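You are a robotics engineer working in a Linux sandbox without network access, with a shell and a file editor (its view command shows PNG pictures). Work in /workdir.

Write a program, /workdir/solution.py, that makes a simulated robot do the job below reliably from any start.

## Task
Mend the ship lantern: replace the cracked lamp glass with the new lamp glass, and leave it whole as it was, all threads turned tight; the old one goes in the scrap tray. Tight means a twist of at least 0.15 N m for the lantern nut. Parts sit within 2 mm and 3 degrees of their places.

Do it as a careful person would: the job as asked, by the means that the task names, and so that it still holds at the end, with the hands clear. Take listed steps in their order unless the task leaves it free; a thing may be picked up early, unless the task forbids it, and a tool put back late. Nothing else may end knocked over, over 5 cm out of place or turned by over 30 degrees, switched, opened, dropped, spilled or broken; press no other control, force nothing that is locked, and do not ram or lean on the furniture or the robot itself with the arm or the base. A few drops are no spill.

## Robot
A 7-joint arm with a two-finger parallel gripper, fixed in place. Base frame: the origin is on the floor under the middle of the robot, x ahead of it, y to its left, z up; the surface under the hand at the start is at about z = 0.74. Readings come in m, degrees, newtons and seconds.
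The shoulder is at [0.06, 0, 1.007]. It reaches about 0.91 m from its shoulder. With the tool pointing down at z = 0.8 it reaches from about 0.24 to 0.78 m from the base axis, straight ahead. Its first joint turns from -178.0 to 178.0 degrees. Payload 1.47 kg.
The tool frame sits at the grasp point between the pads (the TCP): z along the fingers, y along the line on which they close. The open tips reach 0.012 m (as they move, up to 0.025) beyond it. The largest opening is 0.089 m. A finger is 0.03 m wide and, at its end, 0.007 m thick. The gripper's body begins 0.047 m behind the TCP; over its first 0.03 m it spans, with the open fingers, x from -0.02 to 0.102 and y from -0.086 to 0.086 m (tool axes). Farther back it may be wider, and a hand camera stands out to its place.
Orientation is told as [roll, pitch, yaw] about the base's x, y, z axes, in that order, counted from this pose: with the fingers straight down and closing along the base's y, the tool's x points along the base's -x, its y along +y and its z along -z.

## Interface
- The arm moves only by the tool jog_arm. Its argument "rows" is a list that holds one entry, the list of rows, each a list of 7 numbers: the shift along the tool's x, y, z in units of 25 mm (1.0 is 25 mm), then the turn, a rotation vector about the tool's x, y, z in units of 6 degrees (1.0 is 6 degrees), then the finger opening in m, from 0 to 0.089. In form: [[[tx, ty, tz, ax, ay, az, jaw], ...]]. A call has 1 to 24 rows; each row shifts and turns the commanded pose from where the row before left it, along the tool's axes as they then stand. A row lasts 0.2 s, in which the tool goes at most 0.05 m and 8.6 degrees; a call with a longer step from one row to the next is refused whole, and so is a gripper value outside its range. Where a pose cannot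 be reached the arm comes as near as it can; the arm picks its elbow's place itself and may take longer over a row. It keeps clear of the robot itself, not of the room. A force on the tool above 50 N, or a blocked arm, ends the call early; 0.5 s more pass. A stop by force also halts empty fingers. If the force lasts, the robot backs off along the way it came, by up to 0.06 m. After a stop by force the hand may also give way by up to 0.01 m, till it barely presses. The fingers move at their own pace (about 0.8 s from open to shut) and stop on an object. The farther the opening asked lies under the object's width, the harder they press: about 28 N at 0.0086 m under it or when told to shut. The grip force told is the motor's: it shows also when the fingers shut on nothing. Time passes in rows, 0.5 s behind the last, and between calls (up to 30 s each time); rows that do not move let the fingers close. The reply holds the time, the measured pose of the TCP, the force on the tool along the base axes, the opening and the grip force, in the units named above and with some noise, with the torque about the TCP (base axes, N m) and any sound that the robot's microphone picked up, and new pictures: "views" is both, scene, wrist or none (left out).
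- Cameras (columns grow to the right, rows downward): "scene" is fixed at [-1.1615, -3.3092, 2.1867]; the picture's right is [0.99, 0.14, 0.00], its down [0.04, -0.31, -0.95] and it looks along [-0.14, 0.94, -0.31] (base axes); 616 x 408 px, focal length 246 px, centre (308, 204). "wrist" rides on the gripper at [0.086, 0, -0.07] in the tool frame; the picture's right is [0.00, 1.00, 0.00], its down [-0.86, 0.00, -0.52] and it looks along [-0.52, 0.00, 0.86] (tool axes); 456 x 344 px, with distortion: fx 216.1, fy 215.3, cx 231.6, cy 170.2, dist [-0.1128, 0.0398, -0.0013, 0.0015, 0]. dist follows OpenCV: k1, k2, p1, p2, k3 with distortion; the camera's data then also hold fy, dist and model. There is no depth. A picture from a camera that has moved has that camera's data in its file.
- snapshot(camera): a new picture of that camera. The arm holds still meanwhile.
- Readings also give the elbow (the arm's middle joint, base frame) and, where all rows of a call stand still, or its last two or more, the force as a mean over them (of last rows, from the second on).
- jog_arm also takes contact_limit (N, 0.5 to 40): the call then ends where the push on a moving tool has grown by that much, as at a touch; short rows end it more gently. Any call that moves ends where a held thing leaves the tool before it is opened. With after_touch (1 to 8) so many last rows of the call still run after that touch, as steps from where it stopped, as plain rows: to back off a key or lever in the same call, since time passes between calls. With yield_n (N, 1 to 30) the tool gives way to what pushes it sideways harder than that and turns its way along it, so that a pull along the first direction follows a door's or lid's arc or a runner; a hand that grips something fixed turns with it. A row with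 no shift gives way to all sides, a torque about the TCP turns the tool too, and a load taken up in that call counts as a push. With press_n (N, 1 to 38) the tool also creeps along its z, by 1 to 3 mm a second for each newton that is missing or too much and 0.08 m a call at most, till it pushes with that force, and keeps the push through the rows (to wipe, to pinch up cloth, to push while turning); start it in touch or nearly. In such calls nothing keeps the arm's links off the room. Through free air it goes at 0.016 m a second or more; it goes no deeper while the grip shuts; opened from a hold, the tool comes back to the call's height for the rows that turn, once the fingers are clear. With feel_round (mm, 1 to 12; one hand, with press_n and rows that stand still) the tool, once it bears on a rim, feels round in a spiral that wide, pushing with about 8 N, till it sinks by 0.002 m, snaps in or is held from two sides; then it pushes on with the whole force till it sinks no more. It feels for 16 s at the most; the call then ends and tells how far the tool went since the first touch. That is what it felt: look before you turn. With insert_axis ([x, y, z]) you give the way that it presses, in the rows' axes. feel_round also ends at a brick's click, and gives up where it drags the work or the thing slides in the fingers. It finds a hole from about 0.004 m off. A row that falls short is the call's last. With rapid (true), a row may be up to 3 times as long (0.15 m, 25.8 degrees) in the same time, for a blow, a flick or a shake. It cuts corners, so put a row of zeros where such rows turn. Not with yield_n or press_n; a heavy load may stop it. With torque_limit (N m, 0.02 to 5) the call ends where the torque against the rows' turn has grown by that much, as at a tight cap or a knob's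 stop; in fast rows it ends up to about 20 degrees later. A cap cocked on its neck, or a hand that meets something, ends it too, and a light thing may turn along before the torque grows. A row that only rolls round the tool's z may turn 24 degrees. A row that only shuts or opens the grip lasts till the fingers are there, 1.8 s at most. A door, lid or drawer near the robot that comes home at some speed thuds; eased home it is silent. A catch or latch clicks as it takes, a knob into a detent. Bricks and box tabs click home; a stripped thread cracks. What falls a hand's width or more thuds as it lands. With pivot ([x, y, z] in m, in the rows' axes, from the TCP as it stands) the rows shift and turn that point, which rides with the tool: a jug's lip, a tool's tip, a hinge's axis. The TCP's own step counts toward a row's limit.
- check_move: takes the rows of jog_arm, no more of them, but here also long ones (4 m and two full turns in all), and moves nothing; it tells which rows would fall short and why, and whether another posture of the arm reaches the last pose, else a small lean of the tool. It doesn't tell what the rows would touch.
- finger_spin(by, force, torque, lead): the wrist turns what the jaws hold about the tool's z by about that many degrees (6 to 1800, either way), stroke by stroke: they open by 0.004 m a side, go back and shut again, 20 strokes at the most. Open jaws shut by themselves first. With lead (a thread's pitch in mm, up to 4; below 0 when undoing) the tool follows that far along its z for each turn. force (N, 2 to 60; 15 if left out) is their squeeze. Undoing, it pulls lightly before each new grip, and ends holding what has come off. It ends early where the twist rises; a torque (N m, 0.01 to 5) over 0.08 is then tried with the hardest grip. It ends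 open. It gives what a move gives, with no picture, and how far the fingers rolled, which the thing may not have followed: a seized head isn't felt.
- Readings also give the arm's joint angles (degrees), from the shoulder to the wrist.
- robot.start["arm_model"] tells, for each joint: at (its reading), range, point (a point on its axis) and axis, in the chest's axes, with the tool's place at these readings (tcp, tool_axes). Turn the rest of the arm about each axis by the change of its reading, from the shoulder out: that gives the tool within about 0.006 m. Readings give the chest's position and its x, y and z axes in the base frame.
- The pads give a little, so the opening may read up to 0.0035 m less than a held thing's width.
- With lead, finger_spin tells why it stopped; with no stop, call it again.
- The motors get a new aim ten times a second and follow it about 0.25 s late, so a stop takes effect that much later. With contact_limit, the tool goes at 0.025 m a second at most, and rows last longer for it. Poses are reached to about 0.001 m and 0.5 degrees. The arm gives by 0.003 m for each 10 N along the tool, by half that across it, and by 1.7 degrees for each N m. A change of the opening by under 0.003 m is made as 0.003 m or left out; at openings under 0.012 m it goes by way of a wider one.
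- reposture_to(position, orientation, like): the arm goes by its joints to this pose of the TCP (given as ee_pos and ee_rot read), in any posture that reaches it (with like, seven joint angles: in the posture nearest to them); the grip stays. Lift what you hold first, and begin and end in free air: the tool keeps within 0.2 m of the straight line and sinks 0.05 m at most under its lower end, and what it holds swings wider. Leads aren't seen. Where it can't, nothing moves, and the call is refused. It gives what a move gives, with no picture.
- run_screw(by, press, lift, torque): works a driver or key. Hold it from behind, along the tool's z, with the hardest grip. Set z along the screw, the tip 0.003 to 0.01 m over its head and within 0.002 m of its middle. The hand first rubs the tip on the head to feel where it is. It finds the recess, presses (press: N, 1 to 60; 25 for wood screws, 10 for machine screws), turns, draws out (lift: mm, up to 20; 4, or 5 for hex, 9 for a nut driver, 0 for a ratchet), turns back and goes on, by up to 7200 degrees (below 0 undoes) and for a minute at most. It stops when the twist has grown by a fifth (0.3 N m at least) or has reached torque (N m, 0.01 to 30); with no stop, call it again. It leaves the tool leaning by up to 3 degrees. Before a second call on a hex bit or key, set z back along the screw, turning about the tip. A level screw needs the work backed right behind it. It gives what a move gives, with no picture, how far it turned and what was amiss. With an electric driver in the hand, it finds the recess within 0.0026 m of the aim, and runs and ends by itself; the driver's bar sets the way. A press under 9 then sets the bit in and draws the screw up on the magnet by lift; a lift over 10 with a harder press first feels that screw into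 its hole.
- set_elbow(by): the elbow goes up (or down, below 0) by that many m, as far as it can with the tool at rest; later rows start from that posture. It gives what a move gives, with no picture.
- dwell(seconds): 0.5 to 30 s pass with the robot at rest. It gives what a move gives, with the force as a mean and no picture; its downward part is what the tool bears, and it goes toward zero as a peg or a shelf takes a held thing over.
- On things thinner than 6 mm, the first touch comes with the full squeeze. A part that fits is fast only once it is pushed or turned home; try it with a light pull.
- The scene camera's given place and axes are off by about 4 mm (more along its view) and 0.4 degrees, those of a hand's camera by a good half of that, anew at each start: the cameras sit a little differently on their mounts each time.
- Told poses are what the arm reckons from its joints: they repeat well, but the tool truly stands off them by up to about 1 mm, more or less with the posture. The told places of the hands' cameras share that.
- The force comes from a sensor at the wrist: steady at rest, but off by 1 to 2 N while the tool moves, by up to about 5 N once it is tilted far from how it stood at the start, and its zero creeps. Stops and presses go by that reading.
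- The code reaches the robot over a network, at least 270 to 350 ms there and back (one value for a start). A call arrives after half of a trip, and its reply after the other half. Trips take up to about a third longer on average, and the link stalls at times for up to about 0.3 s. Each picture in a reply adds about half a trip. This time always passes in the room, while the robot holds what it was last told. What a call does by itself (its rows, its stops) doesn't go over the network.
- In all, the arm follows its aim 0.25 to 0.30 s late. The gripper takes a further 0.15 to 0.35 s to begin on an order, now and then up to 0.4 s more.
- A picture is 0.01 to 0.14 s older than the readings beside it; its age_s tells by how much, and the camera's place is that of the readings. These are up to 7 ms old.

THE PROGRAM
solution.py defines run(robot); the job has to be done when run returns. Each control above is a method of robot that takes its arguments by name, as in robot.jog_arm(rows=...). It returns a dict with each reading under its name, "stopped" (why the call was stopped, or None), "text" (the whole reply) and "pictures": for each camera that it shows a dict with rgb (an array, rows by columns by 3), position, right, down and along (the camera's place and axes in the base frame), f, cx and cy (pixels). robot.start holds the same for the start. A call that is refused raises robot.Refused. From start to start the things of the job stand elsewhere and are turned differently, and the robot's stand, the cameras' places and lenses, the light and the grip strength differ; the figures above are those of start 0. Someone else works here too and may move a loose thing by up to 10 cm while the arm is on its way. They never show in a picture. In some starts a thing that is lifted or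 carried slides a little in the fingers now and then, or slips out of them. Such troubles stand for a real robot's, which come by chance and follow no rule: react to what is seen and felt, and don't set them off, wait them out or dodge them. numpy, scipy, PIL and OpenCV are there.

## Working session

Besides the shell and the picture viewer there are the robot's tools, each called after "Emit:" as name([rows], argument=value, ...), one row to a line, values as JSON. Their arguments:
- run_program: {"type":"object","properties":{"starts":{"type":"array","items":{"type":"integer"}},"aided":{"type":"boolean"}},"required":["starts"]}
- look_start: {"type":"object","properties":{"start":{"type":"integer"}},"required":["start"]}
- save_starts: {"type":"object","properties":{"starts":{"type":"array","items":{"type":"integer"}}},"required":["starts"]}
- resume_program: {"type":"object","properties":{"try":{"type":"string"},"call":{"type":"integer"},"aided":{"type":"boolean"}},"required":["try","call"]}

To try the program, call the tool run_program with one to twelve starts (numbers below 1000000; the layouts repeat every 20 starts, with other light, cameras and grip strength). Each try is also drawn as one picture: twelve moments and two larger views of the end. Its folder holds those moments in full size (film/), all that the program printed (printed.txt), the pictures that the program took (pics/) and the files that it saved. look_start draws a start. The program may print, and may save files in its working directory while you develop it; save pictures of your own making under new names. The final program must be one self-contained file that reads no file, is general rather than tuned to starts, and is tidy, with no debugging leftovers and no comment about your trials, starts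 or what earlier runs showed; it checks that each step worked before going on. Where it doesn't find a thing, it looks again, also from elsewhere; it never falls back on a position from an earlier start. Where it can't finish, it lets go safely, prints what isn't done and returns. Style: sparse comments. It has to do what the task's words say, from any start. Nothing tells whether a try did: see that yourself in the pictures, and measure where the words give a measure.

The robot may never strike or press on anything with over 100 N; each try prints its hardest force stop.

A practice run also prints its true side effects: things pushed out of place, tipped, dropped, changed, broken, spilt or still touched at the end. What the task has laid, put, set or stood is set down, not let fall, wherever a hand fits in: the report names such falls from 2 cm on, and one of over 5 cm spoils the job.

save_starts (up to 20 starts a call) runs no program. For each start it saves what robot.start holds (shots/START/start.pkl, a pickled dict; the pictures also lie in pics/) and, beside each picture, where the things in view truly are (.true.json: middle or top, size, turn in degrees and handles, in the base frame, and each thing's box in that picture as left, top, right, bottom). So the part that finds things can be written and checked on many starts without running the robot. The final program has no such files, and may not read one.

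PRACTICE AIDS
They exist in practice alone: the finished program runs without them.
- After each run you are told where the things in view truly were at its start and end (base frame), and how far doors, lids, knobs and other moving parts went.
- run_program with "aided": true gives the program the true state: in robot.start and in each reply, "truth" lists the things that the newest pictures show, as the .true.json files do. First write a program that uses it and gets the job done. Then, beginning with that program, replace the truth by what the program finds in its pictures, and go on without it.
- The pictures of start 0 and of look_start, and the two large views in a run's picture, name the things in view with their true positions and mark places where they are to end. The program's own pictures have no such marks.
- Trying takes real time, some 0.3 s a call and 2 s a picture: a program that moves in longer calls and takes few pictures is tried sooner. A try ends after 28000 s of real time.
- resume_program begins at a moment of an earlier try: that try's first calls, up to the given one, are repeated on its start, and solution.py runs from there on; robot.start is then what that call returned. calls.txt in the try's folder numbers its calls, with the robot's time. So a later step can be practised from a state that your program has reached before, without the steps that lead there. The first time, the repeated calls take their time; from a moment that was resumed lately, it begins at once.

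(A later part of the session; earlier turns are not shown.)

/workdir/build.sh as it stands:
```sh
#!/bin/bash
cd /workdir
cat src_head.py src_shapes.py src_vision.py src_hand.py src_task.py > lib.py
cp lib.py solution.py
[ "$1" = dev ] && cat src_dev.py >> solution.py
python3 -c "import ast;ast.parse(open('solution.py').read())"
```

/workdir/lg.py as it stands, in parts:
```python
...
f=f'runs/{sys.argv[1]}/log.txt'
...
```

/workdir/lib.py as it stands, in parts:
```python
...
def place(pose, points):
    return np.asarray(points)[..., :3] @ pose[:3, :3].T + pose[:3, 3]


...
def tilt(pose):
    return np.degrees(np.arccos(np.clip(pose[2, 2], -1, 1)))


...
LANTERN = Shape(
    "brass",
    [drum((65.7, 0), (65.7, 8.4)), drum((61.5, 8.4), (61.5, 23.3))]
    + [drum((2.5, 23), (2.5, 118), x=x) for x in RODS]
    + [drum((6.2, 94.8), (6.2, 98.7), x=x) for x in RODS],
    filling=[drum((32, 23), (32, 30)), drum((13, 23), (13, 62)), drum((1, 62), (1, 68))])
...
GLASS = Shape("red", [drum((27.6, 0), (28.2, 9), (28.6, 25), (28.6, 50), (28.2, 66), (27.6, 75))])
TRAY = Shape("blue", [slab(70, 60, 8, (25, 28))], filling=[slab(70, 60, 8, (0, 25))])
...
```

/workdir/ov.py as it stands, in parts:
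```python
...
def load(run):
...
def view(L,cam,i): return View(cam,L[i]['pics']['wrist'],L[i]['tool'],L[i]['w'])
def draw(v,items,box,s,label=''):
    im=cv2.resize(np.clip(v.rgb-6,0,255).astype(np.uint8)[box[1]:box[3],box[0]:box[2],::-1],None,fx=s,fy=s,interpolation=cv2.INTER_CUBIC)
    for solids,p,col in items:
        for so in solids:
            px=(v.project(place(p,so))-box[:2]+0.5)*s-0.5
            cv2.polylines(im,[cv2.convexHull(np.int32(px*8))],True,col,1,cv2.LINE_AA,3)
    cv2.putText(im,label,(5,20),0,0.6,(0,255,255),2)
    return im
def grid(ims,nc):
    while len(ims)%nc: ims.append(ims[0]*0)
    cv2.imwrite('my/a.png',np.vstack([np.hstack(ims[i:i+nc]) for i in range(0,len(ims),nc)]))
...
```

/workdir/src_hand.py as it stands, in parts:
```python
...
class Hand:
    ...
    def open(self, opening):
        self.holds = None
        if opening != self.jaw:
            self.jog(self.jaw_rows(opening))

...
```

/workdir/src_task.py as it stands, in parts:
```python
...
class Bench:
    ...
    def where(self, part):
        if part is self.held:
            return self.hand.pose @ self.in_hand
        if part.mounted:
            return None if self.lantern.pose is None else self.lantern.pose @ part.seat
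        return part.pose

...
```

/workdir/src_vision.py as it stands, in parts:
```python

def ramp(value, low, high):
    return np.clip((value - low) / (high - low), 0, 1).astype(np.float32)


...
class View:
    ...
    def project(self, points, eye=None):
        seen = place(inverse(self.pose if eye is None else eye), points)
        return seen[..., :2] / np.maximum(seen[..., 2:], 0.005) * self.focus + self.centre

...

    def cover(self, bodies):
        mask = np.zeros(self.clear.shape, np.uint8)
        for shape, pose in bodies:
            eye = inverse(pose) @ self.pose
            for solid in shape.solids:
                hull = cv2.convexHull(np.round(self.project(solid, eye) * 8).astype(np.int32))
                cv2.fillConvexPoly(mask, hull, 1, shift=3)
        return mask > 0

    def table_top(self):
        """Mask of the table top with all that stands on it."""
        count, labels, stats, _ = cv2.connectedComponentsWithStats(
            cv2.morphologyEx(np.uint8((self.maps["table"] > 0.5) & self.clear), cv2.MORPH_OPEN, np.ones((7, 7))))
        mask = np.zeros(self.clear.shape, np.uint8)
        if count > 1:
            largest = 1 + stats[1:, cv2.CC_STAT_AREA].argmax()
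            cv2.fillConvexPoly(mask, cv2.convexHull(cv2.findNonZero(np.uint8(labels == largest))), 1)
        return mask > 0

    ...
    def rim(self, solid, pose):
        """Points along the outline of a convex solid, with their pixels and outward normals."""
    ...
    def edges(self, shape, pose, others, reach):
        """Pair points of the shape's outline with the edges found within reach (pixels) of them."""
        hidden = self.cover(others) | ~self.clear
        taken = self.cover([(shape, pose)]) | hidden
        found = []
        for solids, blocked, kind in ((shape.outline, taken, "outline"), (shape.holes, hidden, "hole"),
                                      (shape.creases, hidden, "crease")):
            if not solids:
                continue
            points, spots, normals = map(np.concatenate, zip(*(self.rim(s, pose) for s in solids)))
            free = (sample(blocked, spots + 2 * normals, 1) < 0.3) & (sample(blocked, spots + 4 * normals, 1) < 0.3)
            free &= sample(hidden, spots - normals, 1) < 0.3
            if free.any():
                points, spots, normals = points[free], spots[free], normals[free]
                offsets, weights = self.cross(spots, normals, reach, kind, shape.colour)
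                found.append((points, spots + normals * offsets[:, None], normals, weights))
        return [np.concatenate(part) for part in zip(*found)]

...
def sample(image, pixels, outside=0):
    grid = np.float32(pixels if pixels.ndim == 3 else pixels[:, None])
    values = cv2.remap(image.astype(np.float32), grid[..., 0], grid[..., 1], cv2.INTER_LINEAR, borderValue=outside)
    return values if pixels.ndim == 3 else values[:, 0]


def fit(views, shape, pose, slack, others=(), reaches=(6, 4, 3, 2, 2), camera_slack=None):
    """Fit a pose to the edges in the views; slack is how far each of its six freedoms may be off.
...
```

```bash
cd /workdir && cat lg.py ov.py mont.py t_s.py; ls runs | tail -30; grep -v "^     " runs/015_start6/log.txt | cut -c1-170 | sed -n 95,175p
```

```text
import sys,re
# lg.py RUN from to [nostroke]
import os
f=f'runs/{sys.argv[1]}/log.txt'
t=open(f if os.path.exists(f) else f'runs/{sys.argv[1]}/printed.txt').read().split('\n'); a,b=int(sys.argv[2]),int(sys.argv[3]); n=0
for l in t:
    m=re.match(r'(\d+) ',l)
    if m: n=int(m.group(1))
    if a<=n<=b and l.strip():
        if len(sys.argv)>4 and re.search(sys.argv[4],l): continue
        l=re.sub(r' J3,4,7 \S+ \S+',' J',l).replace(', ',' ').replace('move<','').replace('check_lantern_and_grip','clg').replace('0.0000','0').replace('     ',' ')
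        print(l.strip()[:170])
# ov.py RUN idx,idx ncols [box]  : undistorted picture with the fitted outlines
import pickle,sys
from lib import *
def load(run):
    L=pickle.load(open(f'runs/{run}/log.pkl','rb'))
    T=frame(L[0]['pos']); T[:3,:3]=Rotation.from_euler('xyz',L[0]['rot'],degrees=True).as_matrix(); T=T@FLIP
    cam=Camera(L[0]['pics']['wrist'],T); L[0]['tool']=T
    for l in L[1:]:
        if 'pos' in l:
            T=frame(l['pos']); T[:3,:3]=Rotation.from_euler('xyz',l['rot'],degrees=True).as_matrix(); l['tool']=T@FLIP
        else:
            p=l['pics']['wrist']; E=frame(p['position']-np.array([0.821,1.385,-0.836])/1000)
            E[:3,:3]=Rotation.from_rotvec([0.0716,-0.0456,-0.0901],degrees=True).as_matrix()@Rotation.from_matrix(np.c_[p['right'],p['down'],p['along']]).as_matrix()
            M=frame([.08564,0,-.07036]); M[:3,:3]=Rotation.from_matrix([[0,-.85601,-.51696],[1,0,0],[0,-.51696,.85601]]).as_matrix()
            l['tool']=E@inverse(M)
    return L,cam
def view(L,cam,i): return View(cam,L[i]['pics']['wrist'],L[i]['tool'],L[i]['w'])
def draw(v,items,box,s,label=''):
    im=cv2.resize(np.clip(v.rgb-6,0,255).astype(np.uint8)[box[1]:box[3],box[0]:box[2],::-1],None,fx=s,fy=s,interpolation=cv2.INTER_CUBIC)
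    for solids,p,col in items:
        for so in solids:
            px=(v.project(place(p,so))-box[:2]+0.5)*s-0.5
            cv2.polylines(im,[cv2.convexHull(np.int32(px*8))],True,col,1,cv2.LINE_AA,3)
    cv2.putText(im,label,(5,20),0,0.6,(0,255,255),2)
    return im
def grid(ims,nc):
    while len(ims)%nc: ims.append(ims[0]*0)
    cv2.imwrite('my/a.png',np.vstack([np.hstack(ims[i:i+nc]) for i in range(0,len(ims),nc)]))
if __name__=='__main__':
    L,cam=load(sys.argv[1]); nc=int(sys.argv[3]); box=np.array([int(x) for x in sys.argv[4].split(',')] if len(sys.argv)>4 else [110,60,410,340])
    ims=[]
    for i in map(int,sys.argv[2].split(',')):
        v=view(L,cam,i); fits=L[i].get('fits',[])
        if fits: cam.error=fits[-1][2]
        ims.append(draw(v,[(f[0],f[1],(255,255,0)) for f in fits]+[(fingers(L[i]['w'])[::3],v.tool,(255,0,255))],box,1500/nc/(box[2]-box[0]),'%d %s'%(i,L[i]['tag'])))
    grid(ims,nc)
import pickle,cv2,numpy as np,sys
L=pickle.load(open(f'runs/{sys.argv[1]}/log.pkl','rb'))
tags=sys.argv[2].split(','); nc=int(sys.argv[3]) if len(sys.argv)>3 else 4
box=[int(x) for x in sys.argv[4].split(',')] if len(sys.argv)>4 else [70,20,390,330]
def f(t):
    i=int(t) if t.lstrip('-').isdigit() else [k for k,l in enumerate(L) if l['tag']==t][0]
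    s=1500/nc/(box[2]-box[0])
    im=cv2.resize(L[i]['pics']['wrist']['rgb'][box[1]:box[3],box[0]:box[2],::-1],None,fx=s,fy=s,interpolation=cv2.INTER_CUBIC); cv2.putText(im,'%d %s'%(i,L[i]['tag']),(5,22),0,0.7,(0,255,255),2); return im
ims=[f(t) for t in tags]
while len(ims)%nc: ims.append(ims[0]*0)
cv2.imwrite('my/a.png',np.vstack([np.hstack(ims[i:i+nc]) for i in range(0,len(ims),nc)]))
from ov import *
L,cam=load('014_start3'); cam.error=L[21]['fits'][-1][2]
class R: pass
r=R(); r.start=pickle.load(open('shots/3/start.pkl','rb')); b=Repair(r); b.camera=cam
b.tray.pose=frame((0.27,-0.756,.74),53)
import time
for i in (22,23):
    b.held=b.old; b.in_hand=inverse(downward((0,0,0.071),0,15)); v=view(L,cam,i); t=time.time()
    try: b.check_grip(v); p=v.tool@b.in_hand; print(place(p,UP*.0375),tilt(p),time.time()-t,b.may_slide())
    except Trouble as e: print(e)
002_start0
003_start0
004_start0
005_start0
006_start0
007_start0
008_start0
009_start0
010_start0
011_start0
012_start0
013_start0
014_start1
014_start2
014_start3
014_start4
015_start1
015_start10
015_start11
015_start12
015_start13
015_start14
015_start3
015_start5
015_start6
015_start7
015_start8
015_start9
95 PIC 19 lift<pick_up<remove_hood [0.4692, -0.5296, 0.9088] w0.0316 F[-0.1, 0.3, -1.7] 
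96 252s travel<set_down<park [0.3913, -0.2157, 0.8196] [-0.2, 0.0, 109.0] F[-0.5, 0.4, -1.9] Mz0.00 w0.0316/27 J3,4,7 5 144 38  
97 253s travel<set_down<park [0.3872, -0.1995, 0.8287] [-0.2, 0.0, 109.0] F[-0.4, 0.0, -1.6] Mz0.01 w0.0316/26 J3,4,7 6 146 39  
98 PIC 20 set_down<park<remove_hood [0.387, -0.1997, 0.8285] w0.0316 F[-0.3, 0.0, -1.5] 
99 256s set_down<park<remove_hood [0.3885, -0.1998, 0.8033] [-0.1, -0.1, 106.3] F[-0.4, 0.2, -1.3] Mz0.01 w0.0316/26 J3,4,7 6 146 42  
100 258s feel_down<set_down<park [0.3895, -0.1998, 0.7955] [-0.2, -0.1, 106.3] F[-0.7, 0.3, 0.4] Mz0.01 w0.0316/26 J3,4,7 6 146 43 TOUCH 
101 259s open<let_go<set_down [0.3892, -0.199, 0.7955] [-0.2, -0.1, 106.3] F[-0.4, 0.2, 0.1] Mz0.00 w0.0524/0 J3,4,7 6 146 43  
102 261s rise<park<remove_hood [0.3887, -0.1994, 0.8308] [-0.2, 0.0, 106.3] F[-0.5, 0.1, 0.2] Mz0.01 w0.0524/0 J3,4,7 6 145 42  
103 PIC 21 park<remove_hood [0.3886, -0.1994, 0.8303] w0.0524 F[-0.6, 0.3, 0.1] 
104 264s open<overview<find [0.3886, -0.1994, 0.8304] [-0.2, -0.1, 106.3] F[-0.4, 0.4, 0.1] Mz0.00 w0.0888/0 J3,4,7 6 145 42  
105 268s travel<overview<find [0.2384, -0.5307, 1.0697] [0.2, 26.9, 108.5] F[-0.5, 0.8, -0.8] Mz0.02 w0.0888/0 J3,4,7 -20 114 2  
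106 PIC 22 overview<find<scrap_old_glass [0.2388, -0.5302, 1.0696] w0.0888 F[-0.6, 1.0, -1.1] 
107 272s travel<sight_lantern<scrap_old_glass [0.4693, -0.5301, 0.9147] [0.1, 0.2, 109.2] F[-0.5, 0.4, -0.3] Mz0.01 w0.0888/0 J3,4,7 -9 62 16  
108 PIC 23 sight_lantern<scrap_old_glass [0.4692, -0.5297, 0.9151] w0.0888 F[-0.6, 0.3, 0.1] 
109 274s open<pick_up<scrap_old_glass [0.4692, -0.5297, 0.9152] [0.0, -0.2, 109.2] F[-0.6, 0.3, 0.1] Mz0.01 w0.0760/0 J3,4,7 -9 61 16  
110 278s travel<pick_up<scrap_old_glass [0.4695, -0.5301, 0.8755] [0.1, -0.1, -160.8] F[-0.5, 0.3, 0.2] Mz0.00 w0.0760/0 J3,4,7 6 66 -69  
111 PIC 24 pick_up<scrap_old_glass [0.4696, -0.53, 0.8754] w0.0760 F[-0.4, 0.2, 0.1] 
112 280s pick_up<scrap_old_glass [0.4693, -0.5301, 0.8673] [0.1, -0.1, -161.0] F[-0.4, 0.2, 0.0] Mz0.01 w0.0760/0 J3,4,7 6 66 -69  
113 282s feel_down<pick_up<scrap_old_glass [0.4694, -0.5297, 0.8347] [0.1, -0.1, -161.0] F[-0.6, 0.2, 0.2] Mz0.00 w0.0760/0 J3,4,7 6 69 -69  
114 284s grip<pick_up<scrap_old_glass [0.4695, -0.5298, 0.8352] [0.1, -0.1, -161.0] F[-0.4, 0.4, 0.3] Mz0.00 w0.0560/28 J3,4,7 6 69 -69  
115 286s rise<lift<pick_up [0.4693, -0.5299, 0.8508] [0.1, -0.1, -161.0] F[-0.5, 0.0, -1.0] Mz0.00 w0.0560/28 J3,4,7 6 68 -69  
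116 PIC 25 lift<pick_up<scrap_old_glass [0.4694, -0.5299, 0.8505] w0.0560 F[-0.6, 0.2, -1.2] 
trying again: the cracked glass does not sit well in the fingers
117 289s rise<recover<_stop_on_slip [0.4693, -0.5296, 0.8707] [0.1, -0.1, -161.0] F[-0.5, 0.3, -1.2] Mz0.00 w0.0560/28 J3,4,7 6 66 -69  
118 294s travel<set_down<park [0.2546, -0.3212, 0.8461] [-0.2, -0.2, 120.8] F[-0.1, 0.1, -1.3] Mz0.00 w0.0560/28 J3,4,7 -6 146 1  
119 PIC 26 set_down<park<recover [0.2548, -0.3211, 0.8458] w0.0560 F[-0.3, 0.2, -1.1] 
120 297s set_down<park<recover [0.2539, -0.321, 0.819] [0.0, 0.1, 120.9] F[-0.5, 0.3, -1.0] Mz0.00 w0.0560/28 J3,4,7 -6 148 1  
121 299s feel_down<set_down<park [0.2544, -0.3217, 0.8113] [0.0, 0.1, 120.9] F[-0.4, 0.4, 0.2] Mz0.01 w0.0560/27 J3,4,7 -6 148 0 TOUCH 
122 300s open<let_go<set_down [0.2535, -0.3218, 0.811] [0.0, 0.1, 120.9] F[-0.3, 0.4, -0.1] Mz0.00 w0.0765/0 J3,4,7 -6 148 0  
123 302s rise<park<recover [0.2538, -0.3217, 0.8463] [0.0, 0.1, 120.9] F[-0.6, 0.5, 0.1] Mz0.00 w0.0765/0 J3,4,7 -6 146 1  
124 PIC 27 park<recover<_stop_on_slip [0.2539, -0.3217, 0.846] w0.0765 F[-0.3, 0.4, 0.1] 
125 305s open<overview<find [0.2539, -0.3217, 0.846] [0.0, 0.1, 120.9] F[-0.4, 0.4, 0.0] Mz0.00 w0.0888/0 J3,4,7 -6 146 1  
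126 308s travel<overview<find [0.2308, -0.5326, 1.0705] [0.1, 26.9, 107.7] F[-0.6, 1.3, -1.0] Mz0.02 w0.0888/0 J3,4,7 -15 114 1  
127 PIC 28 overview<find<scrap_old_glass [0.231, -0.5323, 1.0701] w0.0888 F[-0.6, 1.2, -0.9] 
128 311s open<pick_up<scrap_old_glass [0.231, -0.5323, 1.0701] [0.1, 26.9, 107.8] F[-0.7, 1.1, -1.0] Mz0.02 w0.0760/0 J3,4,7 -14 115 1  
129 314s travel<pick_up<scrap_old_glass [0.2538, -0.3213, 0.8509] [0.0, 0.0, 120.9] F[-0.2, 0.3, 0.1] Mz0.01 w0.0760/0 J3,4,7 -10 146 2  
130 PIC 29 pick_up<scrap_old_glass [0.2536, -0.3211, 0.8512] w0.0760 F[-0.3, 0.5, -0.2] 
131 316s pick_up<scrap_old_glass [0.2539, -0.3216, 0.8432] [0.0, 0.0, 120.9] F[-0.3, 0.3, -0.1] Mz0.01 w0.0760/0 J3,4,7 -10 146 1  
132 318s feel_down<pick_up<scrap_old_glass [0.2539, -0.3211, 0.8109] [0.0, 0.0, 120.9] F[-0.2, 0.3, 0.3] Mz0.00 w0.0760/0 J3,4,7 -10 148 0  
133 320s grip<pick_up<scrap_old_glass [0.2539, -0.3212, 0.8111] [0.0, 0.0, 120.9] F[-0.5, 0.3, 0.3] Mz0.01 w0.0560/28 J3,4,7 -10 148 0  
134 321s rise<lift<pick_up [0.2535, -0.3207, 0.8271] [0.0, 0.0, 120.9] F[-0.1, 0.3, -1.3] Mz0.01 w0.0560/28 J3,4,7 -10 147 1  
135 PIC 30 lift<pick_up<scrap_old_glass [0.2536, -0.3207, 0.8269] w0.0560 F[-0.3, 0.2, -1.2] 
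136 328s travel<set_down<scrap_old_glass [0.2566, -0.6126, 0.8489] [0.0, 0.3, 107.9] F[-0.2, 0.3, -1.0] Mz0.00 w0.0560/28 J3,4,7 -12 79 -5  
137 PIC 31 set_down<scrap_old_glass [0.2568, -0.6126, 0.8498] w0.0560 F[-0.3, 0.4, -1.2] 
138 330s set_down<scrap_old_glass [0.2568, -0.6129, 0.8237] [-0.1, -0.1, 108.0] F[-0.4, 0.3, -0.9] Mz0.00 w0.0560/28 J3,4,7 -12 79 -5  
139 333s feel_down<set_down<scrap_old_glass [0.2571, -0.6133, 0.8152] [0.0, 0.0, 107.9] F[0.0, 0.1, -0.2] Mz0.00 w0.0560/28 J3,4,7 -12 80 -5 TOUCH 
140 334s open<let_go<set_down [0.257, -0.6125, 0.815] [-0.1, -0.1, 107.9] F[-0.2, 0.2, -0.3] Mz0.01 w0.0765/0 J3,4,7 -12 80 -5  
141 336s rise<scrap_old_glass [0.2573, -0.6127, 0.8654] [0.0, 0.0, 107.9] F[-0.3, 0.1, 0.0] Mz0.00 w0.0765/0 J3,4,7 -12 77 -5  
142 338s open<sight_lantern<fit_new_glass [0.2574, -0.6127, 0.8652] [0.0, 0.0, 107.9] F[-0.5, 0.2, -0.1] Mz0.01 w0.0888/0 J3,4,7 -12 77 -5  
143 341s travel<sight_lantern<fit_new_glass [0.469, -0.53, 0.9151] [-0.1, 0.1, 108.8] F[-0.4, 0.1, -0.1] Mz0.01 w0.0888/0 J3,4,7 -10 61 16  
144 PIC 32 sight_lantern<fit_new_glass [0.469, -0.53, 0.9151] w0.0888 F[-0.5, 0.1, -0.3] 
145 344s roll_to<sight_lantern<fit_new_glass [0.469, -0.5302, 0.9151] [0.2, -0.1, -82.2] F[-0.3, -0.3, 0.1] Mz0.01 w0.0888/0 J3,4,7 18 61 -144  
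146 PIC 33 sight_lantern<fit_new_glass [0.4688, -0.5304, 0.9149] w0.0888 F[-0.3, 0.1, -0.2] 
147 348s open<pick_up<fit_new_glass [0.4684, -0.5297, 0.9149] [0.2, -0.2, -82.4] F[-0.2, 0.3, -0.2] Mz0.01 w0.0760/0 J3,4,7 18 62 -144  
148 353s travel<pick_up<fit_new_glass [0.6616, -0.3297, 0.852] [-0.1, 0.2, 151.1] F[-0.6, 0.5, -0.7] Mz0.00 w0.0760/0 J3,4,7 1 60 1  
149 PIC 34 pick_up<fit_new_glass [0.6614, -0.3298, 0.8516] w0.0760 F[-0.4, 0.2, -0.1] 
150 355s pick_up<fit_new_glass [0.655, -0.3321, 0.843] [-0.1, 0.2, 151.1] F[-0.4, 0.3, 0.0] Mz0.01 w0.0760/0 J3,4,7 1 63 0  
151 357s feel_down<pick_up<fit_new_glass [0.6554, -0.3316, 0.8107] [-0.1, 0.2, 151.1] F[-0.5, 0.1, -0.2] Mz0.01 w0.0760/0 J3,4,7 1 64 0  
152 359s grip<pick_up<fit_new_glass [0.6552, -0.3318, 0.8107] [-0.1, 0.1, 151.1] F[-0.8, -0.2, 0.1] Mz0.01 w0.0555/28 J3,4,7 1 64 0  
153 361s rise<lift<pick_up [0.6558, -0.3318, 0.827] [-0.1, 0.1, 151.1] F[-0.4, 0.0, -1.3] Mz0.01 w0.0555/28 J3,4,7 1 64 0  
154 PIC 35 lift<pick_up<fit_new_glass [0.6557, -0.3317, 0.8268] w0.0555 F[-0.4, 0.1, -1.1] 
155 368s travel<insert<fit_new_glass [0.4658, -0.5216, 0.909] [-0.1, 0.0, -161.2] F[-0.3, 0.0, -1.5] Mz0.02 w0.0555/27 J3,4,7 4 66 -69  
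156 369s travel<insert<fit_new_glass [0.4691, -0.5301, 0.8706] [0.0, 0.0, -161.2] F[-0.5, 0.2, -1.2] Mz0.00 w0.0555/28 J3,4,7 4 66 -70  
157 PIC 36 check_lantern_and_grip<insert<fit_new_glass [0.4692, -0.5299, 0.871] w0.0555 F[-0.4, 0.2, -1.2] 
trying again: the new glass does not sit well in the fingers
158 372s rise<recover<_stop_on_slip [0.4687, -0.5293, 0.8902] [-0.1, 0.0, -161.2] F[-0.5, 0.4, -1.4] Mz-0.01 w0.0555/28 J3,4,7 4 64 -70  
159 377s travel<set_down<park [0.2532, -0.3204, 0.8457] [-0.2, 0.2, 120.7] F[-0.4, 0.2, -0.7] Mz0.02 w0.0555/28 J3,4,7 -8 147 1  
160 PIC 37 set_down<park<recover [0.254, -0.3208, 0.8459] w0.0555 F[-0.3, 0.2, -1.0] 
161 380s set_down<park<recover [0.2538, -0.3209, 0.8184] [-0.1, 0.2, 120.8] F[-0.5, 0.2, -0.8] Mz0.01 w0.0555/28 J3,4,7 -8 148 0  
162 382s feel_down<set_down<park [0.2538, -0.3213, 0.8108] [-0.1, 0.2, 120.8] F[-0.8, 0.8, 0.5] Mz0.01 w0.0555/28 J3,4,7 -8 148 0 TOUCH 
163 384s open<let_go<set_down [0.2538, -0.3215, 0.8108] [-0.1, 0.2, 120.8] F[-0.5, 0.1, -0.2] Mz0.01 w0.0760/0 J3,4,7 -8 148 0  
164 385s rise<park<recover [0.2536, -0.3211, 0.8458] [-0.1, 0.2, 120.8] F[-0.3, 0.1, 0.2] Mz0.01 w0.0760/0 J3,4,7 -8 146 1  
165 PIC 38 park<recover<_stop_on_slip [0.2537, -0.3211, 0.8456] w0.0760 F[-0.1, 0.2, -0.4] 
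166 388s open<sight_lantern<fit_new_glass [0.2537, -0.3211, 0.8457] [-0.1, 0.2, 120.8] F[-0.2, 0.1, -0.3] Mz0.01 w0.0888/0 J3,4,7 -8 146 1  
167 391s travel<sight_lantern<fit_new_glass [0.4691, -0.5297, 0.9153] [0.1, -0.2, 108.8] F[-0.3, 0.5, -0.2] Mz0.00 w0.0888/0 J3,4,7 -7 61 17  
168 PIC 39 sight_lantern<fit_new_glass [0.4691, -0.5297, 0.9154] w0.0888 F[-0.5, 0.3, 0.0] 
169 395s roll_to<sight_lantern<fit_new_glass [0.4688, -0.5306, 0.9155] [0.1, -0.1, -82.3] F[-0.5, 0.1, 0.0] Mz0.01 w0.0888/0 J3,4,7 23 61 -142  
170 PIC 40 sight_lantern<fit_new_glass [0.469, -0.5305, 0.9155] w0.0888 F[-0.5, 0.3, -0.1] 
171 398s open<pick_up<fit_new_glass [0.4689, -0.5299, 0.9152] [0.1, -0.1, -82.5] F[-0.7, 0.2, -0.2] Mz0.00 w0.0760/0 J3,4,7 23 61 -142  
172 404s travel<pick_up<fit_new_glass [0.2542, -0.3208, 0.8841] [-0.2, 0.0, 121.0] F[-0.5, 0.2, -0.1] Mz0.01 w0.0760/0 J3,4,7 11 144 -2  
173 405s travel<pick_up<fit_new_glass [0.2548, -0.3208, 0.8518] [-0.2, 0.0, 121.1] F[-0.5, 0.0, -0.1] Mz0.01 w0.0760/0 J3,4,7 11 146 -2  
```

```bash
cd /workdir && python3 lg.py 015_start6 116 116; python3 lg.py 015_start6 157 157; cat > t_m.py <<'E'
from ov import *
L,cam=load(sys.argv[1]); ims=[]
for i in map(int,sys.argv[2].split(',')):
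    v=view(L,cam,i); fits=L[i].get('fits',[])
    if fits: cam.error=fits[-1][2]
    box=np.array([110,60,410,340]); s=1.25
    ims.append(draw(v,[],box,s,str(i)))
    ims.append(draw(v,[(f[0],f[1],(255,255,0)) for f in fits],box,s,str(i)))
    for k in ('red','brass'):
        ims.append(cv2.cvtColor(cv2.resize(np.uint8(v.maps[k]*255*(0.5+0.5*v.clear))[box[1]:box[3],box[0]:box[2]],None,fx=s,fy=s),cv2.COLOR_GRAY2BGR))
grid(ims,4)
E
python3 t_m.py 015_start6 25,36,30
```

```text
116 PIC 25 lift<pick_up<scrap_old_glass [0.4694 -0.5299 0.8505] w0.0560 F[-0.6 0.2 -1.2]
TRUE cracked[0.469 -0.53 0.817] y-161 t0
fit check_grip<lift<pick_up n1 r29 (0.4690 -0.5304 0.7794 y-161.0 t0.0) d(0.0 0.0 0.0) share 0.00
trying again: the cracked glass does not sit well in the fingers
157 PIC 36 clg<insert<fit_new_glass [0.4692 -0.5299 0.871] w0.0555 F[-0.4 0.2 -1.2]
TRUE new[0.469 -0.53 0.838] y84 t0
fit check_grip<clg<insert n1 r29 (0.4689 -0.5300 0.8000 y-161.2 t0.1) d(0.0 0.0 0.0) share 0.00
trying again: the new glass does not sit well in the fingers
```

View /workdir/my/a.png

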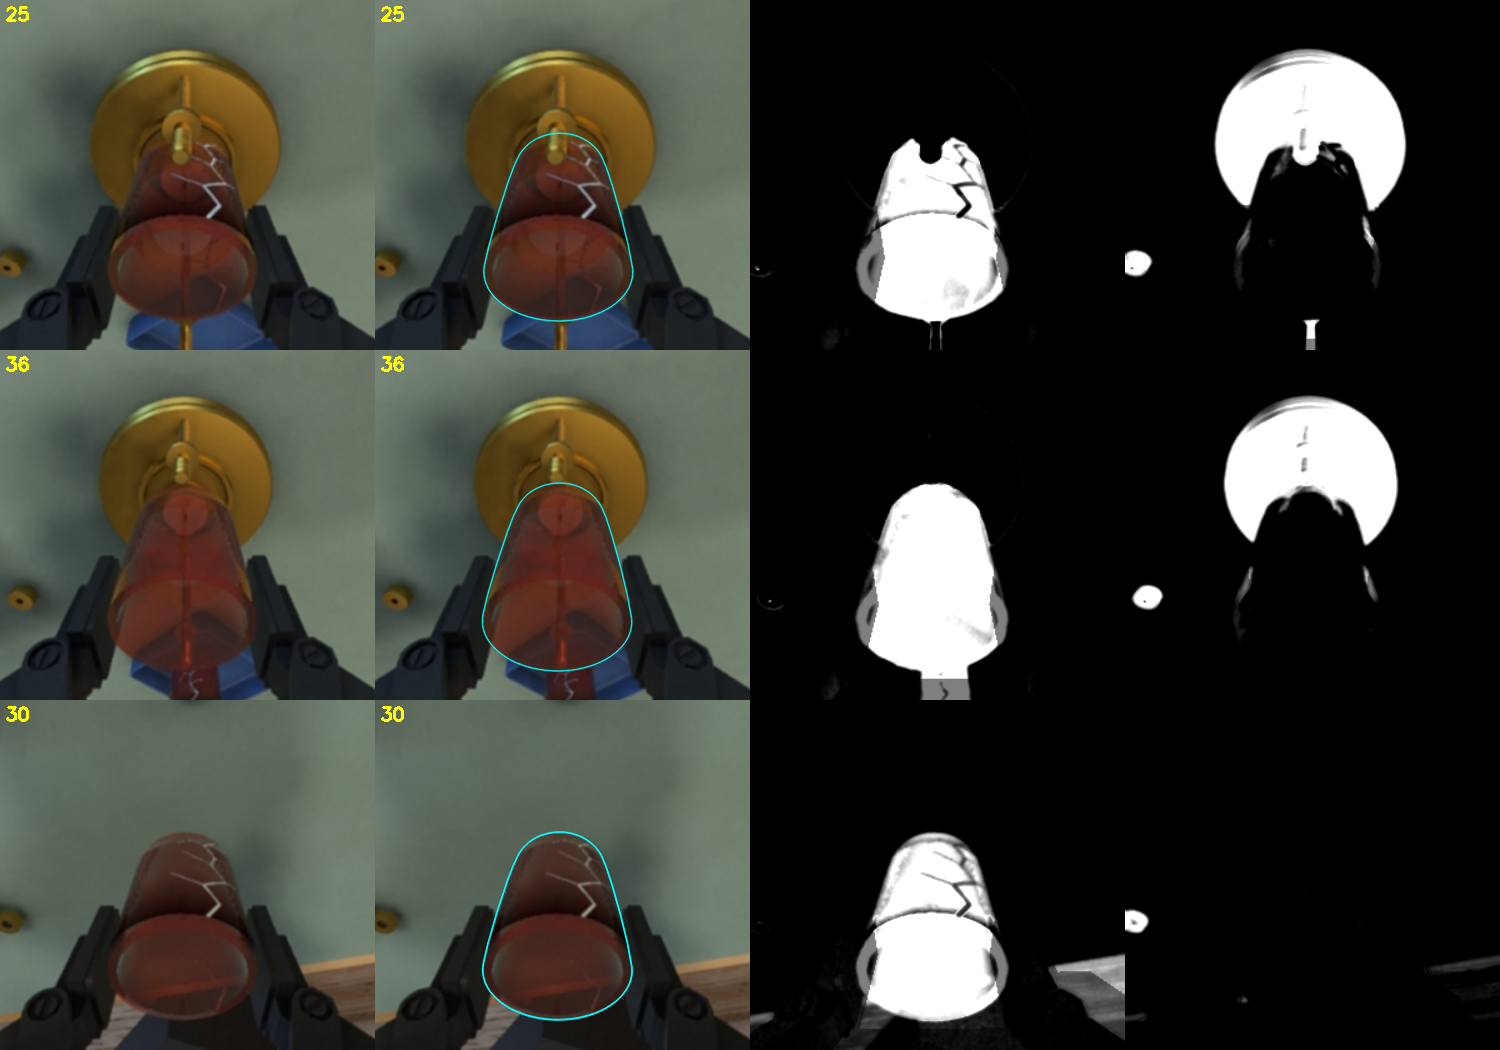

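```bash
cd /workdir; ls runs/015_start11; for r in "11 134 137" "14 136 139" "12 94 97" "7 93 96"; do set -- $r; echo == $1; python3 lg.py 015_start$1 $2 $3 'fit |inhand'; done; cat runs/015_start11/printed.txt; sed -n 133,138p runs/015_start11/calls.txt | cut -c1-300
```

```text
calls.txt
film
film.png
log.pkl
log.txt
pics
printed.txt
solution.py
== 11
134 329s rise<lift<pick_up [0.6281 -0.2907 0.8276] [-0.3 0.0 153.1] F[-0.1 0.5 -0.7] Mz0.00 w0.0560/28 J 0
135 PIC 30 lift<pick_up<fit_new_glass [0.6279 -0.2907 0.8271] w0.0560 F[-0.2 0.5 -0.8]
TRUE new[0.628 -0.291 0.793] y33 t0
136 335s travel<insert<fit_new_glass [0.4202 -0.4656 0.8679] [-0.3 0.1 -146.2] F[-0.5 0.4 0.3] Mz-0.01 w0.0447/0 J -84 stopped in row 21: the held thing left the tool; th
trying again: it slipped out of the fingers
SLIPPED new glass
137 PIC 31 _stop_on_slip [0.4201 -0.4653 0.8679] w0.0447 F[-0.3 0.5 0.1]
TRUE new[0.338 -0.426 0.775] y84 t76
== 14
136 324s rise<lift<pick_up [0.6067 -0.3661 0.8267] [0.1 -0.2 146.6] F[-0.1 0.2 -1.1] Mz0.01 w0.0551/27 J -8
137 PIC 30 lift<pick_up<fit_new_glass [0.6067 -0.3661 0.8264] w0.0551 F[-0.1 0.0 -1.1]
TRUE new[0.607 -0.365 0.793] y17 t0
138 327s travel<insert<fit_new_glass [0.5505 -0.3801 0.8419] [-0.1 -0.2 123.6] F[-0.2 0.4 -0.3] Mz0.00 w0.0447/0 J 8 stopped in row 5: the held thing left the tool; the c
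trying again: it slipped out of the fingers
SLIPPED new glass
139 PIC 31 _stop_on_slip [0.5506 -0.3802 0.8419] w0.0447 F[-0.1 -0.1 0.2]
TRUE new[0.626 -0.413 0.768] y38 t90
== 12
94 248s rise<lift<pick_up [0.447 -0.5515 0.9097] [-0.1 0.1 143.5] F[0.1 -0.3 -1.4] Mz-0.02 w0.0317/26 J -28
95 PIC 19 lift<pick_up<remove_hood [0.447 -0.5514 0.9093] w0.0317 F[0.0 -0.2 -1.5]
TRUE hood[0.447 -0.551 0.881] y-127 t0
96 252s travel<set_down<park [0.3695 -0.4948 0.8879] [-0.1 0.1 143.5] F[0.0 -0.1 0.0] Mz-0.01 w0.0209/0 J -33 stopped in row 8: the held thing left the tool; the commande
trying again: it slipped out of the fingers
SLIPPED hood
97 PIC 20 _stop_on_slip [0.3695 -0.4949 0.8879] w0.0209 F[0.1 -0.1 0.0]
TRUE hood[0.35 -0.481 0.767] y166 t0
== 7
93 238s feel_down<pick_up<remove_hood [0.4729 -0.5187 0.8873] [-0.1 0.1 111.3] F[0.1 0.0 0.0] Mz-0.01 w0.0517/0 J 16
94 240s grip<pick_up<remove_hood [0.473 -0.5187 0.8874] [-0.1 0.1 111.3] F[0.0 0.0 0.1] Mz-0.02 w0.0315/28 J 16
95 242s rise<lift<pick_up [0.4731 -0.5183 0.9091] [-0.1 0.1 111.3] F[-0.1 0.0 -0.2] Mz-0.01 w0.0205/0 J 16 stopped in row 6: the held thing left the tool; the commanded p
trying again: it slipped out of the fingers
SLIPPED hood
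96 PIC 19 _stop_on_slip [0.4732 -0.5184 0.9091] w0.0205 F[-0.1 0.0 -0.1]
TRUE hood[0.473 -0.518 0.86] y-158 t0
trying again: it slipped out of the fingers
SLIPPED new glass
133 327.0 s jog_arm
134 328.8 s jog_arm
135 329.9 s jog_arm
136 335.0 s jog_arm
137 336.1 s jog_arm
138 338.4 s jog_arm
```

```bash
cd /workdir && python3 - <<'E'
s=open('src_vision.py').read()
old=s[s.index("    def cover(self, bodies):"):s.index("    def table_top(self):")]
new='''    def paint(self, layer, corners, value):
        hull = cv2.convexHull(np.round(self.project(corners) * 8).astype(np.int32))
        cv2.fillConvexPoly(layer, hull, value, shift=3)

    def cover(self, bodies):
        mask = np.zeros(self.clear.shape, np.uint8)
        for shape, pose in bodies:
            for solid in shape.solids:
                self.paint(mask, place(pose, solid), 1)
        return mask > 0

    def skyline(self, bodies, colour):
        """For each pixel, the height below which an edge of this colour cannot be seen."""
        heights = np.zeros(self.clear.shape, np.float32)
        solids = [(place(pose, solid), shape.colour) for shape, pose in bodies for solid in shape.solids]
        tops = [SKY if own == colour else corners[:, 2].max() for corners, own in solids]
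        for index in np.argsort(tops):
            self.paint(heights, solids[index][0], tops[index])
        return np.where(self.clear, heights, SKY)

'''
s=s.replace(old,new)
old=s[s.index("        hidden = self.cover(others) | ~self.clear"):s.index("            if free.any():")]
new='''        hidden = self.skyline(others, shape.colour)
        taken = np.where(self.cover([(shape, pose)]), SKY, hidden)
        found = []
        for solids, blocked, kind in ((shape.outline, taken, "outline"), (shape.holes, hidden, "hole"),
                                      (shape.creases, hidden, "crease")):
            if not solids:
                continue
            points, spots, normals = map(np.concatenate, zip(*(self.rim(s, pose) for s in solids)))
            free = place(pose, points)[:, 2] > np.max([sample(blocked, spots + 2 * normals, SKY),
                                                       sample(blocked, spots + 4 * normals, SKY),
                                                       sample(hidden, spots - normals, SKY)], axis=0)
'''
s=s.replace(old,new)
s=s.replace("\ndef ramp(","\nSKY = 2.5\n\n\ndef ramp(",1)
open('src_vision.py','w').write(s)
E
./build.sh dev; cat > t_g.py <<'E'
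# re-fit held glass pictures offline, compare with truth
from ov import *
import glob
for run in sorted(glob.glob('runs/015_*')):
    run=run[5:]; L,cam=load(run); out=[]
    for i,l in enumerate(L):
        if not ('glass' in l['tag'] or l['tag'].startswith('check_lantern')) or not l.get('fits') or abs(l['w']-0.056)>0.002: continue
        cam.error=l['fits'][-1][2]; v=view(L,cam,i)
        T={t['name']:t for t in l['truth']}
        g=min([t for n,t in T.items() if 'glass' in n],key=lambda t:np.linalg.norm(np.array(t.get('centre') or t.get('top'))[:2]-l['pos'][:2]))
        lant=[f for k in L[:i+1] for f in k.get('fits',[]) if len(f[0])>=9][-1][1]
        tray=[f for k in L[:i+1] for f in k.get('fits',[]) if len(f[0])==2 and f[0][0][:,0].max()>0.06][-1][1]
        p0=l['fits'][0][1]
        p,sh=fit([v],GLASS,p0,np.array([0.005,0.001,0.005,0,0.1,0]),[(LANTERN,lant),(TRAY,tray)])
        out.append('%d:%.2f %s t%.1f'%(i,sh,np.round((p[:3,3]-p0[:3,3])*1000,1),tilt(p)))
    print(run,' | '.join(out))
E
python3 t_g.py
```

```text
015_start1 25:0.84 [-0.1 -0.1 -0.4] t0.5 | 26:0.96 [-0.1  0.4 -0.5] t0.3 | 30:0.96 [-0.  0. -0.] t0.2 | 31:0.97 [-0.1 -0.   0.1] t0.3
015_start10 25:0.90 [0.6 1.  0.4] t0.5 | 26:0.98 [-0.  -0.2  0.4] t0.6 | 30:0.93 [0. 0. 0.] t0.7 | 31:0.81 [0.  0.1 0.1] t0.6
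015_start11 25:0.75 [-0.2 -0.  -0.7] t0.8 | 26:0.79 [-0.2  0.9 -1.5] t1.3 | 30:0.93 [-0. -0.  0.] t0.5
015_start12 
015_start13 25:0.80 [-1.  -0.5 -0.3] t0.9 | 26:0.92 [-0.2  0.7 -0.8] t0.1 | 30:0.96 [0. 0. 0.] t0.6 | 31:0.85 [0.1 0.  0.2] t0.3
015_start14 25:0.85 [ 0.3  0.2 -0.2] t0.5 | 26:0.92 [-0.3  0.7 -0.6] t0.6 | 30:0.95 [-0.  0. -0.] t0.4
015_start3 25:0.87 [ 0.2  0.4 -0.3] t0.4 | 26:0.90 [-0.2  0.7 -0.6] t0.6 | 30:0.95 [ 0. -0. -0.] t0.3 | 31:0.96 [ 0.1  0.2 -0. ] t0.6
015_start5 25:0.87 [0.7 0.3 0.4] t0.6 | 26:0.95 [-0.   0.1  0. ] t0.1 | 31:0.96 [ 0. -0. -0.] t0.9 | 32:0.76 [-0.1 -0.1  0.1] t0.1
015_start6 25:0.77 [ 0.6  0.6 -0.2] t1.0 | 30:0.92 [ 0.  0. -0.] t0.7 | 31:0.96 [ 0.  -0.2  0.2] t0.1 | 35:0.95 [-0.  0. -0.] t0.5 | 36:0.72 [0.3 0.1 0.1] t0.2 | 42:0.93 [ 0.  0. -0.] t0.5 | 43:0.73 [ 0.3  0.2 -0. ] t0.6 | 49:0.92 [ 0.  0. -0.] t0.4 | 50:0.76 [ 0.4  0.2 -0. ] t0.7 | 51:0.95 [ 1.8  0.8 -1.5] t7.8 | 52:0.94 [-0.8 -0.2 -1.8] t2.7 | 53:0.93 [-0.2  0.1 -2.4] t4.8 | 54:0.93 [ 0.5  0.5 -3. ] t6.3 | 60:0.93 [-0. -0.  0.] t0.4 | 61:0.78 [ 0.2  0.1 -0. ] t0.3
015_start7 
015_start8 25:0.91 [-0.1 -0.1 -0.1] t0.6 | 26:0.92 [ 0.1 -0.5  0.3] t0.4 | 30:0.98 [0. 0. 0.] t0.4 | 31:0.89 [-0.2 -0.3  0.1] t0.7
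015_start9 25:0.82 [-0.9 -0.2 -0.6] t0.3 | 26:0.91 [-0.3  1.  -2.8] t2.1 | 30:0.96 [-0. -0.  0.] t0.3 | 31:0.89 [0.2 0.  0.2] t1.0
```

```bash
cd /workdir && grep -n "PIC 50" runs/015_start6/log.txt | cut -c1-40; python3 lg.py 015_start6 203 225 | head -70; cat runs/015_start6/printed.txt
```

```text
312:207 PIC 50 check_lantern_and_grip<in
203 464s rise<lift<pick_up [0.2545 -0.3204 0.8267] [-0.2 0.1 120.9] F[-0.4 0.5 -1.3] Mz0.01 w0.0555/28 J -2
204 PIC 49 lift<pick_up<fit_new_glass [0.2545 -0.3204 0.8265] w0.0555 F[-0.5 0.4 -1.4]
TRUE new[0.255 -0.321 0.793] y6 t0
fit check_grip<lift<pick_up n1 r29 (0.2547 -0.3207 0.7551 y120.9 t0.4) d(0.6 0.4 -0.2) share 0.92
fit check_grip<lift<pick_up n1 r29 (0.2547 -0.3207 0.7552 y120.9 t0.0) d(-0.0 0.0 0.1) share 0.91
inhand [ 0.2  0.2 71.3] tilt 0.2
205 471s travel<insert<fit_new_glass [0.469 -0.5301 0.8797] [-0.3 0.1 -161.3] F[-0.5 0.6 -0.8] Mz0.00 w0.0555/28 J -60
206 472s travel<insert<fit_new_glass [0.4691 -0.5298 0.8717] [-0.3 0.2 -161.2] F[0.0 0.4 -0.8] Mz0.01 w0.0555/28 J -60
207 PIC 50 clg<insert<fit_new_glass [0.4689 -0.5295 0.8712] w0.0555 F[-0.2 0.4 -1.0]
TRUE new[0.469 -0.53 0.837] y84 t0
fit check_grip<clg<insert n1 r29 (0.4693 -0.5292 0.7999 y-161.3 t0.1) d(0.0 0.0 0.0) share 0.00
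inhand [-8.   0.3 70.2] tilt 10.6
SLID new glass call 207 [8.2 0.1 1.1] 10.5
fit measure<clg<insert n1 r66 (0.4692 -0.5305 0.7401 y19.3 t0.0) d(0.0 -0.3 0.0) share 0.94
208 474s insert<fit_new_glass [0.4636 -0.5315 0.8715] [-0.3 10.8 -160.9] F[0.0 0.2 -1.0] Mz0.00 w0.0555/28 J -66
209 476s insert<fit_new_glass [0.4657 -0.5328 0.85] [0.0 10.7 -160.9] F[-1.0 1.3 7.9] Mz-0.01 w0.0555/28 J -66
210 478s feel_down<insert<fit_new_glass [0.4647 -0.5319 0.8484] [0.1 10.6 -160.8] F[0.0 -0.1 -1.9] Mz0.02 w0.0555/28 J -65 TOUCH
211 480s feel_down<insert<fit_new_glass [0.4643 -0.5314 0.8373] [-0.1 10.6 -160.8] F[-0.1 0.0 -0.2] Mz0.01 w0.0555/28 J -66 TOUCH
212 482s feel_down<insert<fit_new_glass [0.4642 -0.5314 0.8373] [-0.1 10.6 -160.8] F[-0.4 0.2 0.1] Mz0.00 w0.0555/28 J -66 TOUCH
213 483s feel_down<insert<fit_new_glass [0.4643 -0.5313 0.8372] [0.1 10.6 -160.7] F[-0.5 -0.1 3.7] Mz0.01 w0.0555/28 J -65
214 484s rise<insert<fit_new_glass [0.4639 -0.5303 0.8377] [-0.1 10.6 -160.7] F[0.0 -0.7 -0.5] Mz0.01 w0.0555/28 J -66
215 485s insert<fit_new_glass [0.464 -0.5329 0.8377] [-0.1 10.7 -160.8] F[0.0 -0.1 -1.1] Mz0.00 w0.0555/28 J -66
216 486s insert<fit_new_glass [0.4639 -0.5331 0.8448] [-0.5 10.7 -160.9] F[0.0 0.1 -0.9] Mz0.00 w0.0555/28 J -66
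217 488s feel_down<insert<fit_new_glass [0.4641 -0.5327 0.8374] [-0.5 10.7 -160.8] F[-0.6 0.3 -0.2] Mz0.02 w0.0555/28 J -66 TOUCH
218 490s feel_down<insert<fit_new_glass [0.4642 -0.5328 0.8375] [-0.5 10.7 -160.8] F[-0.6 0.2 0.0] Mz0.02 w0.0555/28 J -66 TOUCH
219 491s feel_down<insert<fit_new_glass [0.4641 -0.5331 0.8375] [-0.4 10.8 -160.8] F[-2.5 2.5 5.4] Mz0.04 w0.0555/28 J -66
220 492s rise<insert<fit_new_glass [0.4642 -0.5329 0.8378] [-0.6 10.7 -160.8] F[0.1 -0.1 -1.1] Mz0.02 w0.0555/28 J -66
221 493s insert<fit_new_glass [0.4652 -0.5328 0.8392] [0.0 10.6 -160.7] F[0.2 -0.3 -0.9] Mz0.02 w0.0555/28 J -66
222 494s insert<fit_new_glass [0.4646 -0.5318 0.8444] [0.0 10.6 -160.8] F[-0.1 -0.1 -1.5] Mz0.01 w0.0555/28 J -66
223 496s feel_down<insert<fit_new_glass [0.465 -0.5318 0.8377] [0.0 10.7 -160.8] F[-0.6 0.2 0.0] Mz0.02 w0.0555/28 J -66 TOUCH
224 498s feel_down<insert<fit_new_glass [0.4648 -0.5317 0.8376] [0.0 10.6 -160.8] F[-0.7 0.3 0.0] Mz0.02 w0.0555/28 J -66 TOUCH
225 499s feel_down<insert<fit_new_glass [0.4649 -0.5319 0.8376] [0.0 10.7 -160.7] F[-2.6 3.0 5.7] Mz0.02 w0.0555/28 J -66
trying again: the cracked glass does not sit well in the fingers
trying again: the new glass does not sit well in the fingers
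trying again: the new glass does not sit well in the fingers
SLID new glass call 207 [8.2 0.1 1.1] 10.5
SLID new glass call 228 [-3.7  0.   2.5] 2.1
trying again: the new glass does not go into its place
SLID new glass call 290 [-0.4 -0.3 -3.2] 7.0
not done: the new glass does not sit well in the fingers
```

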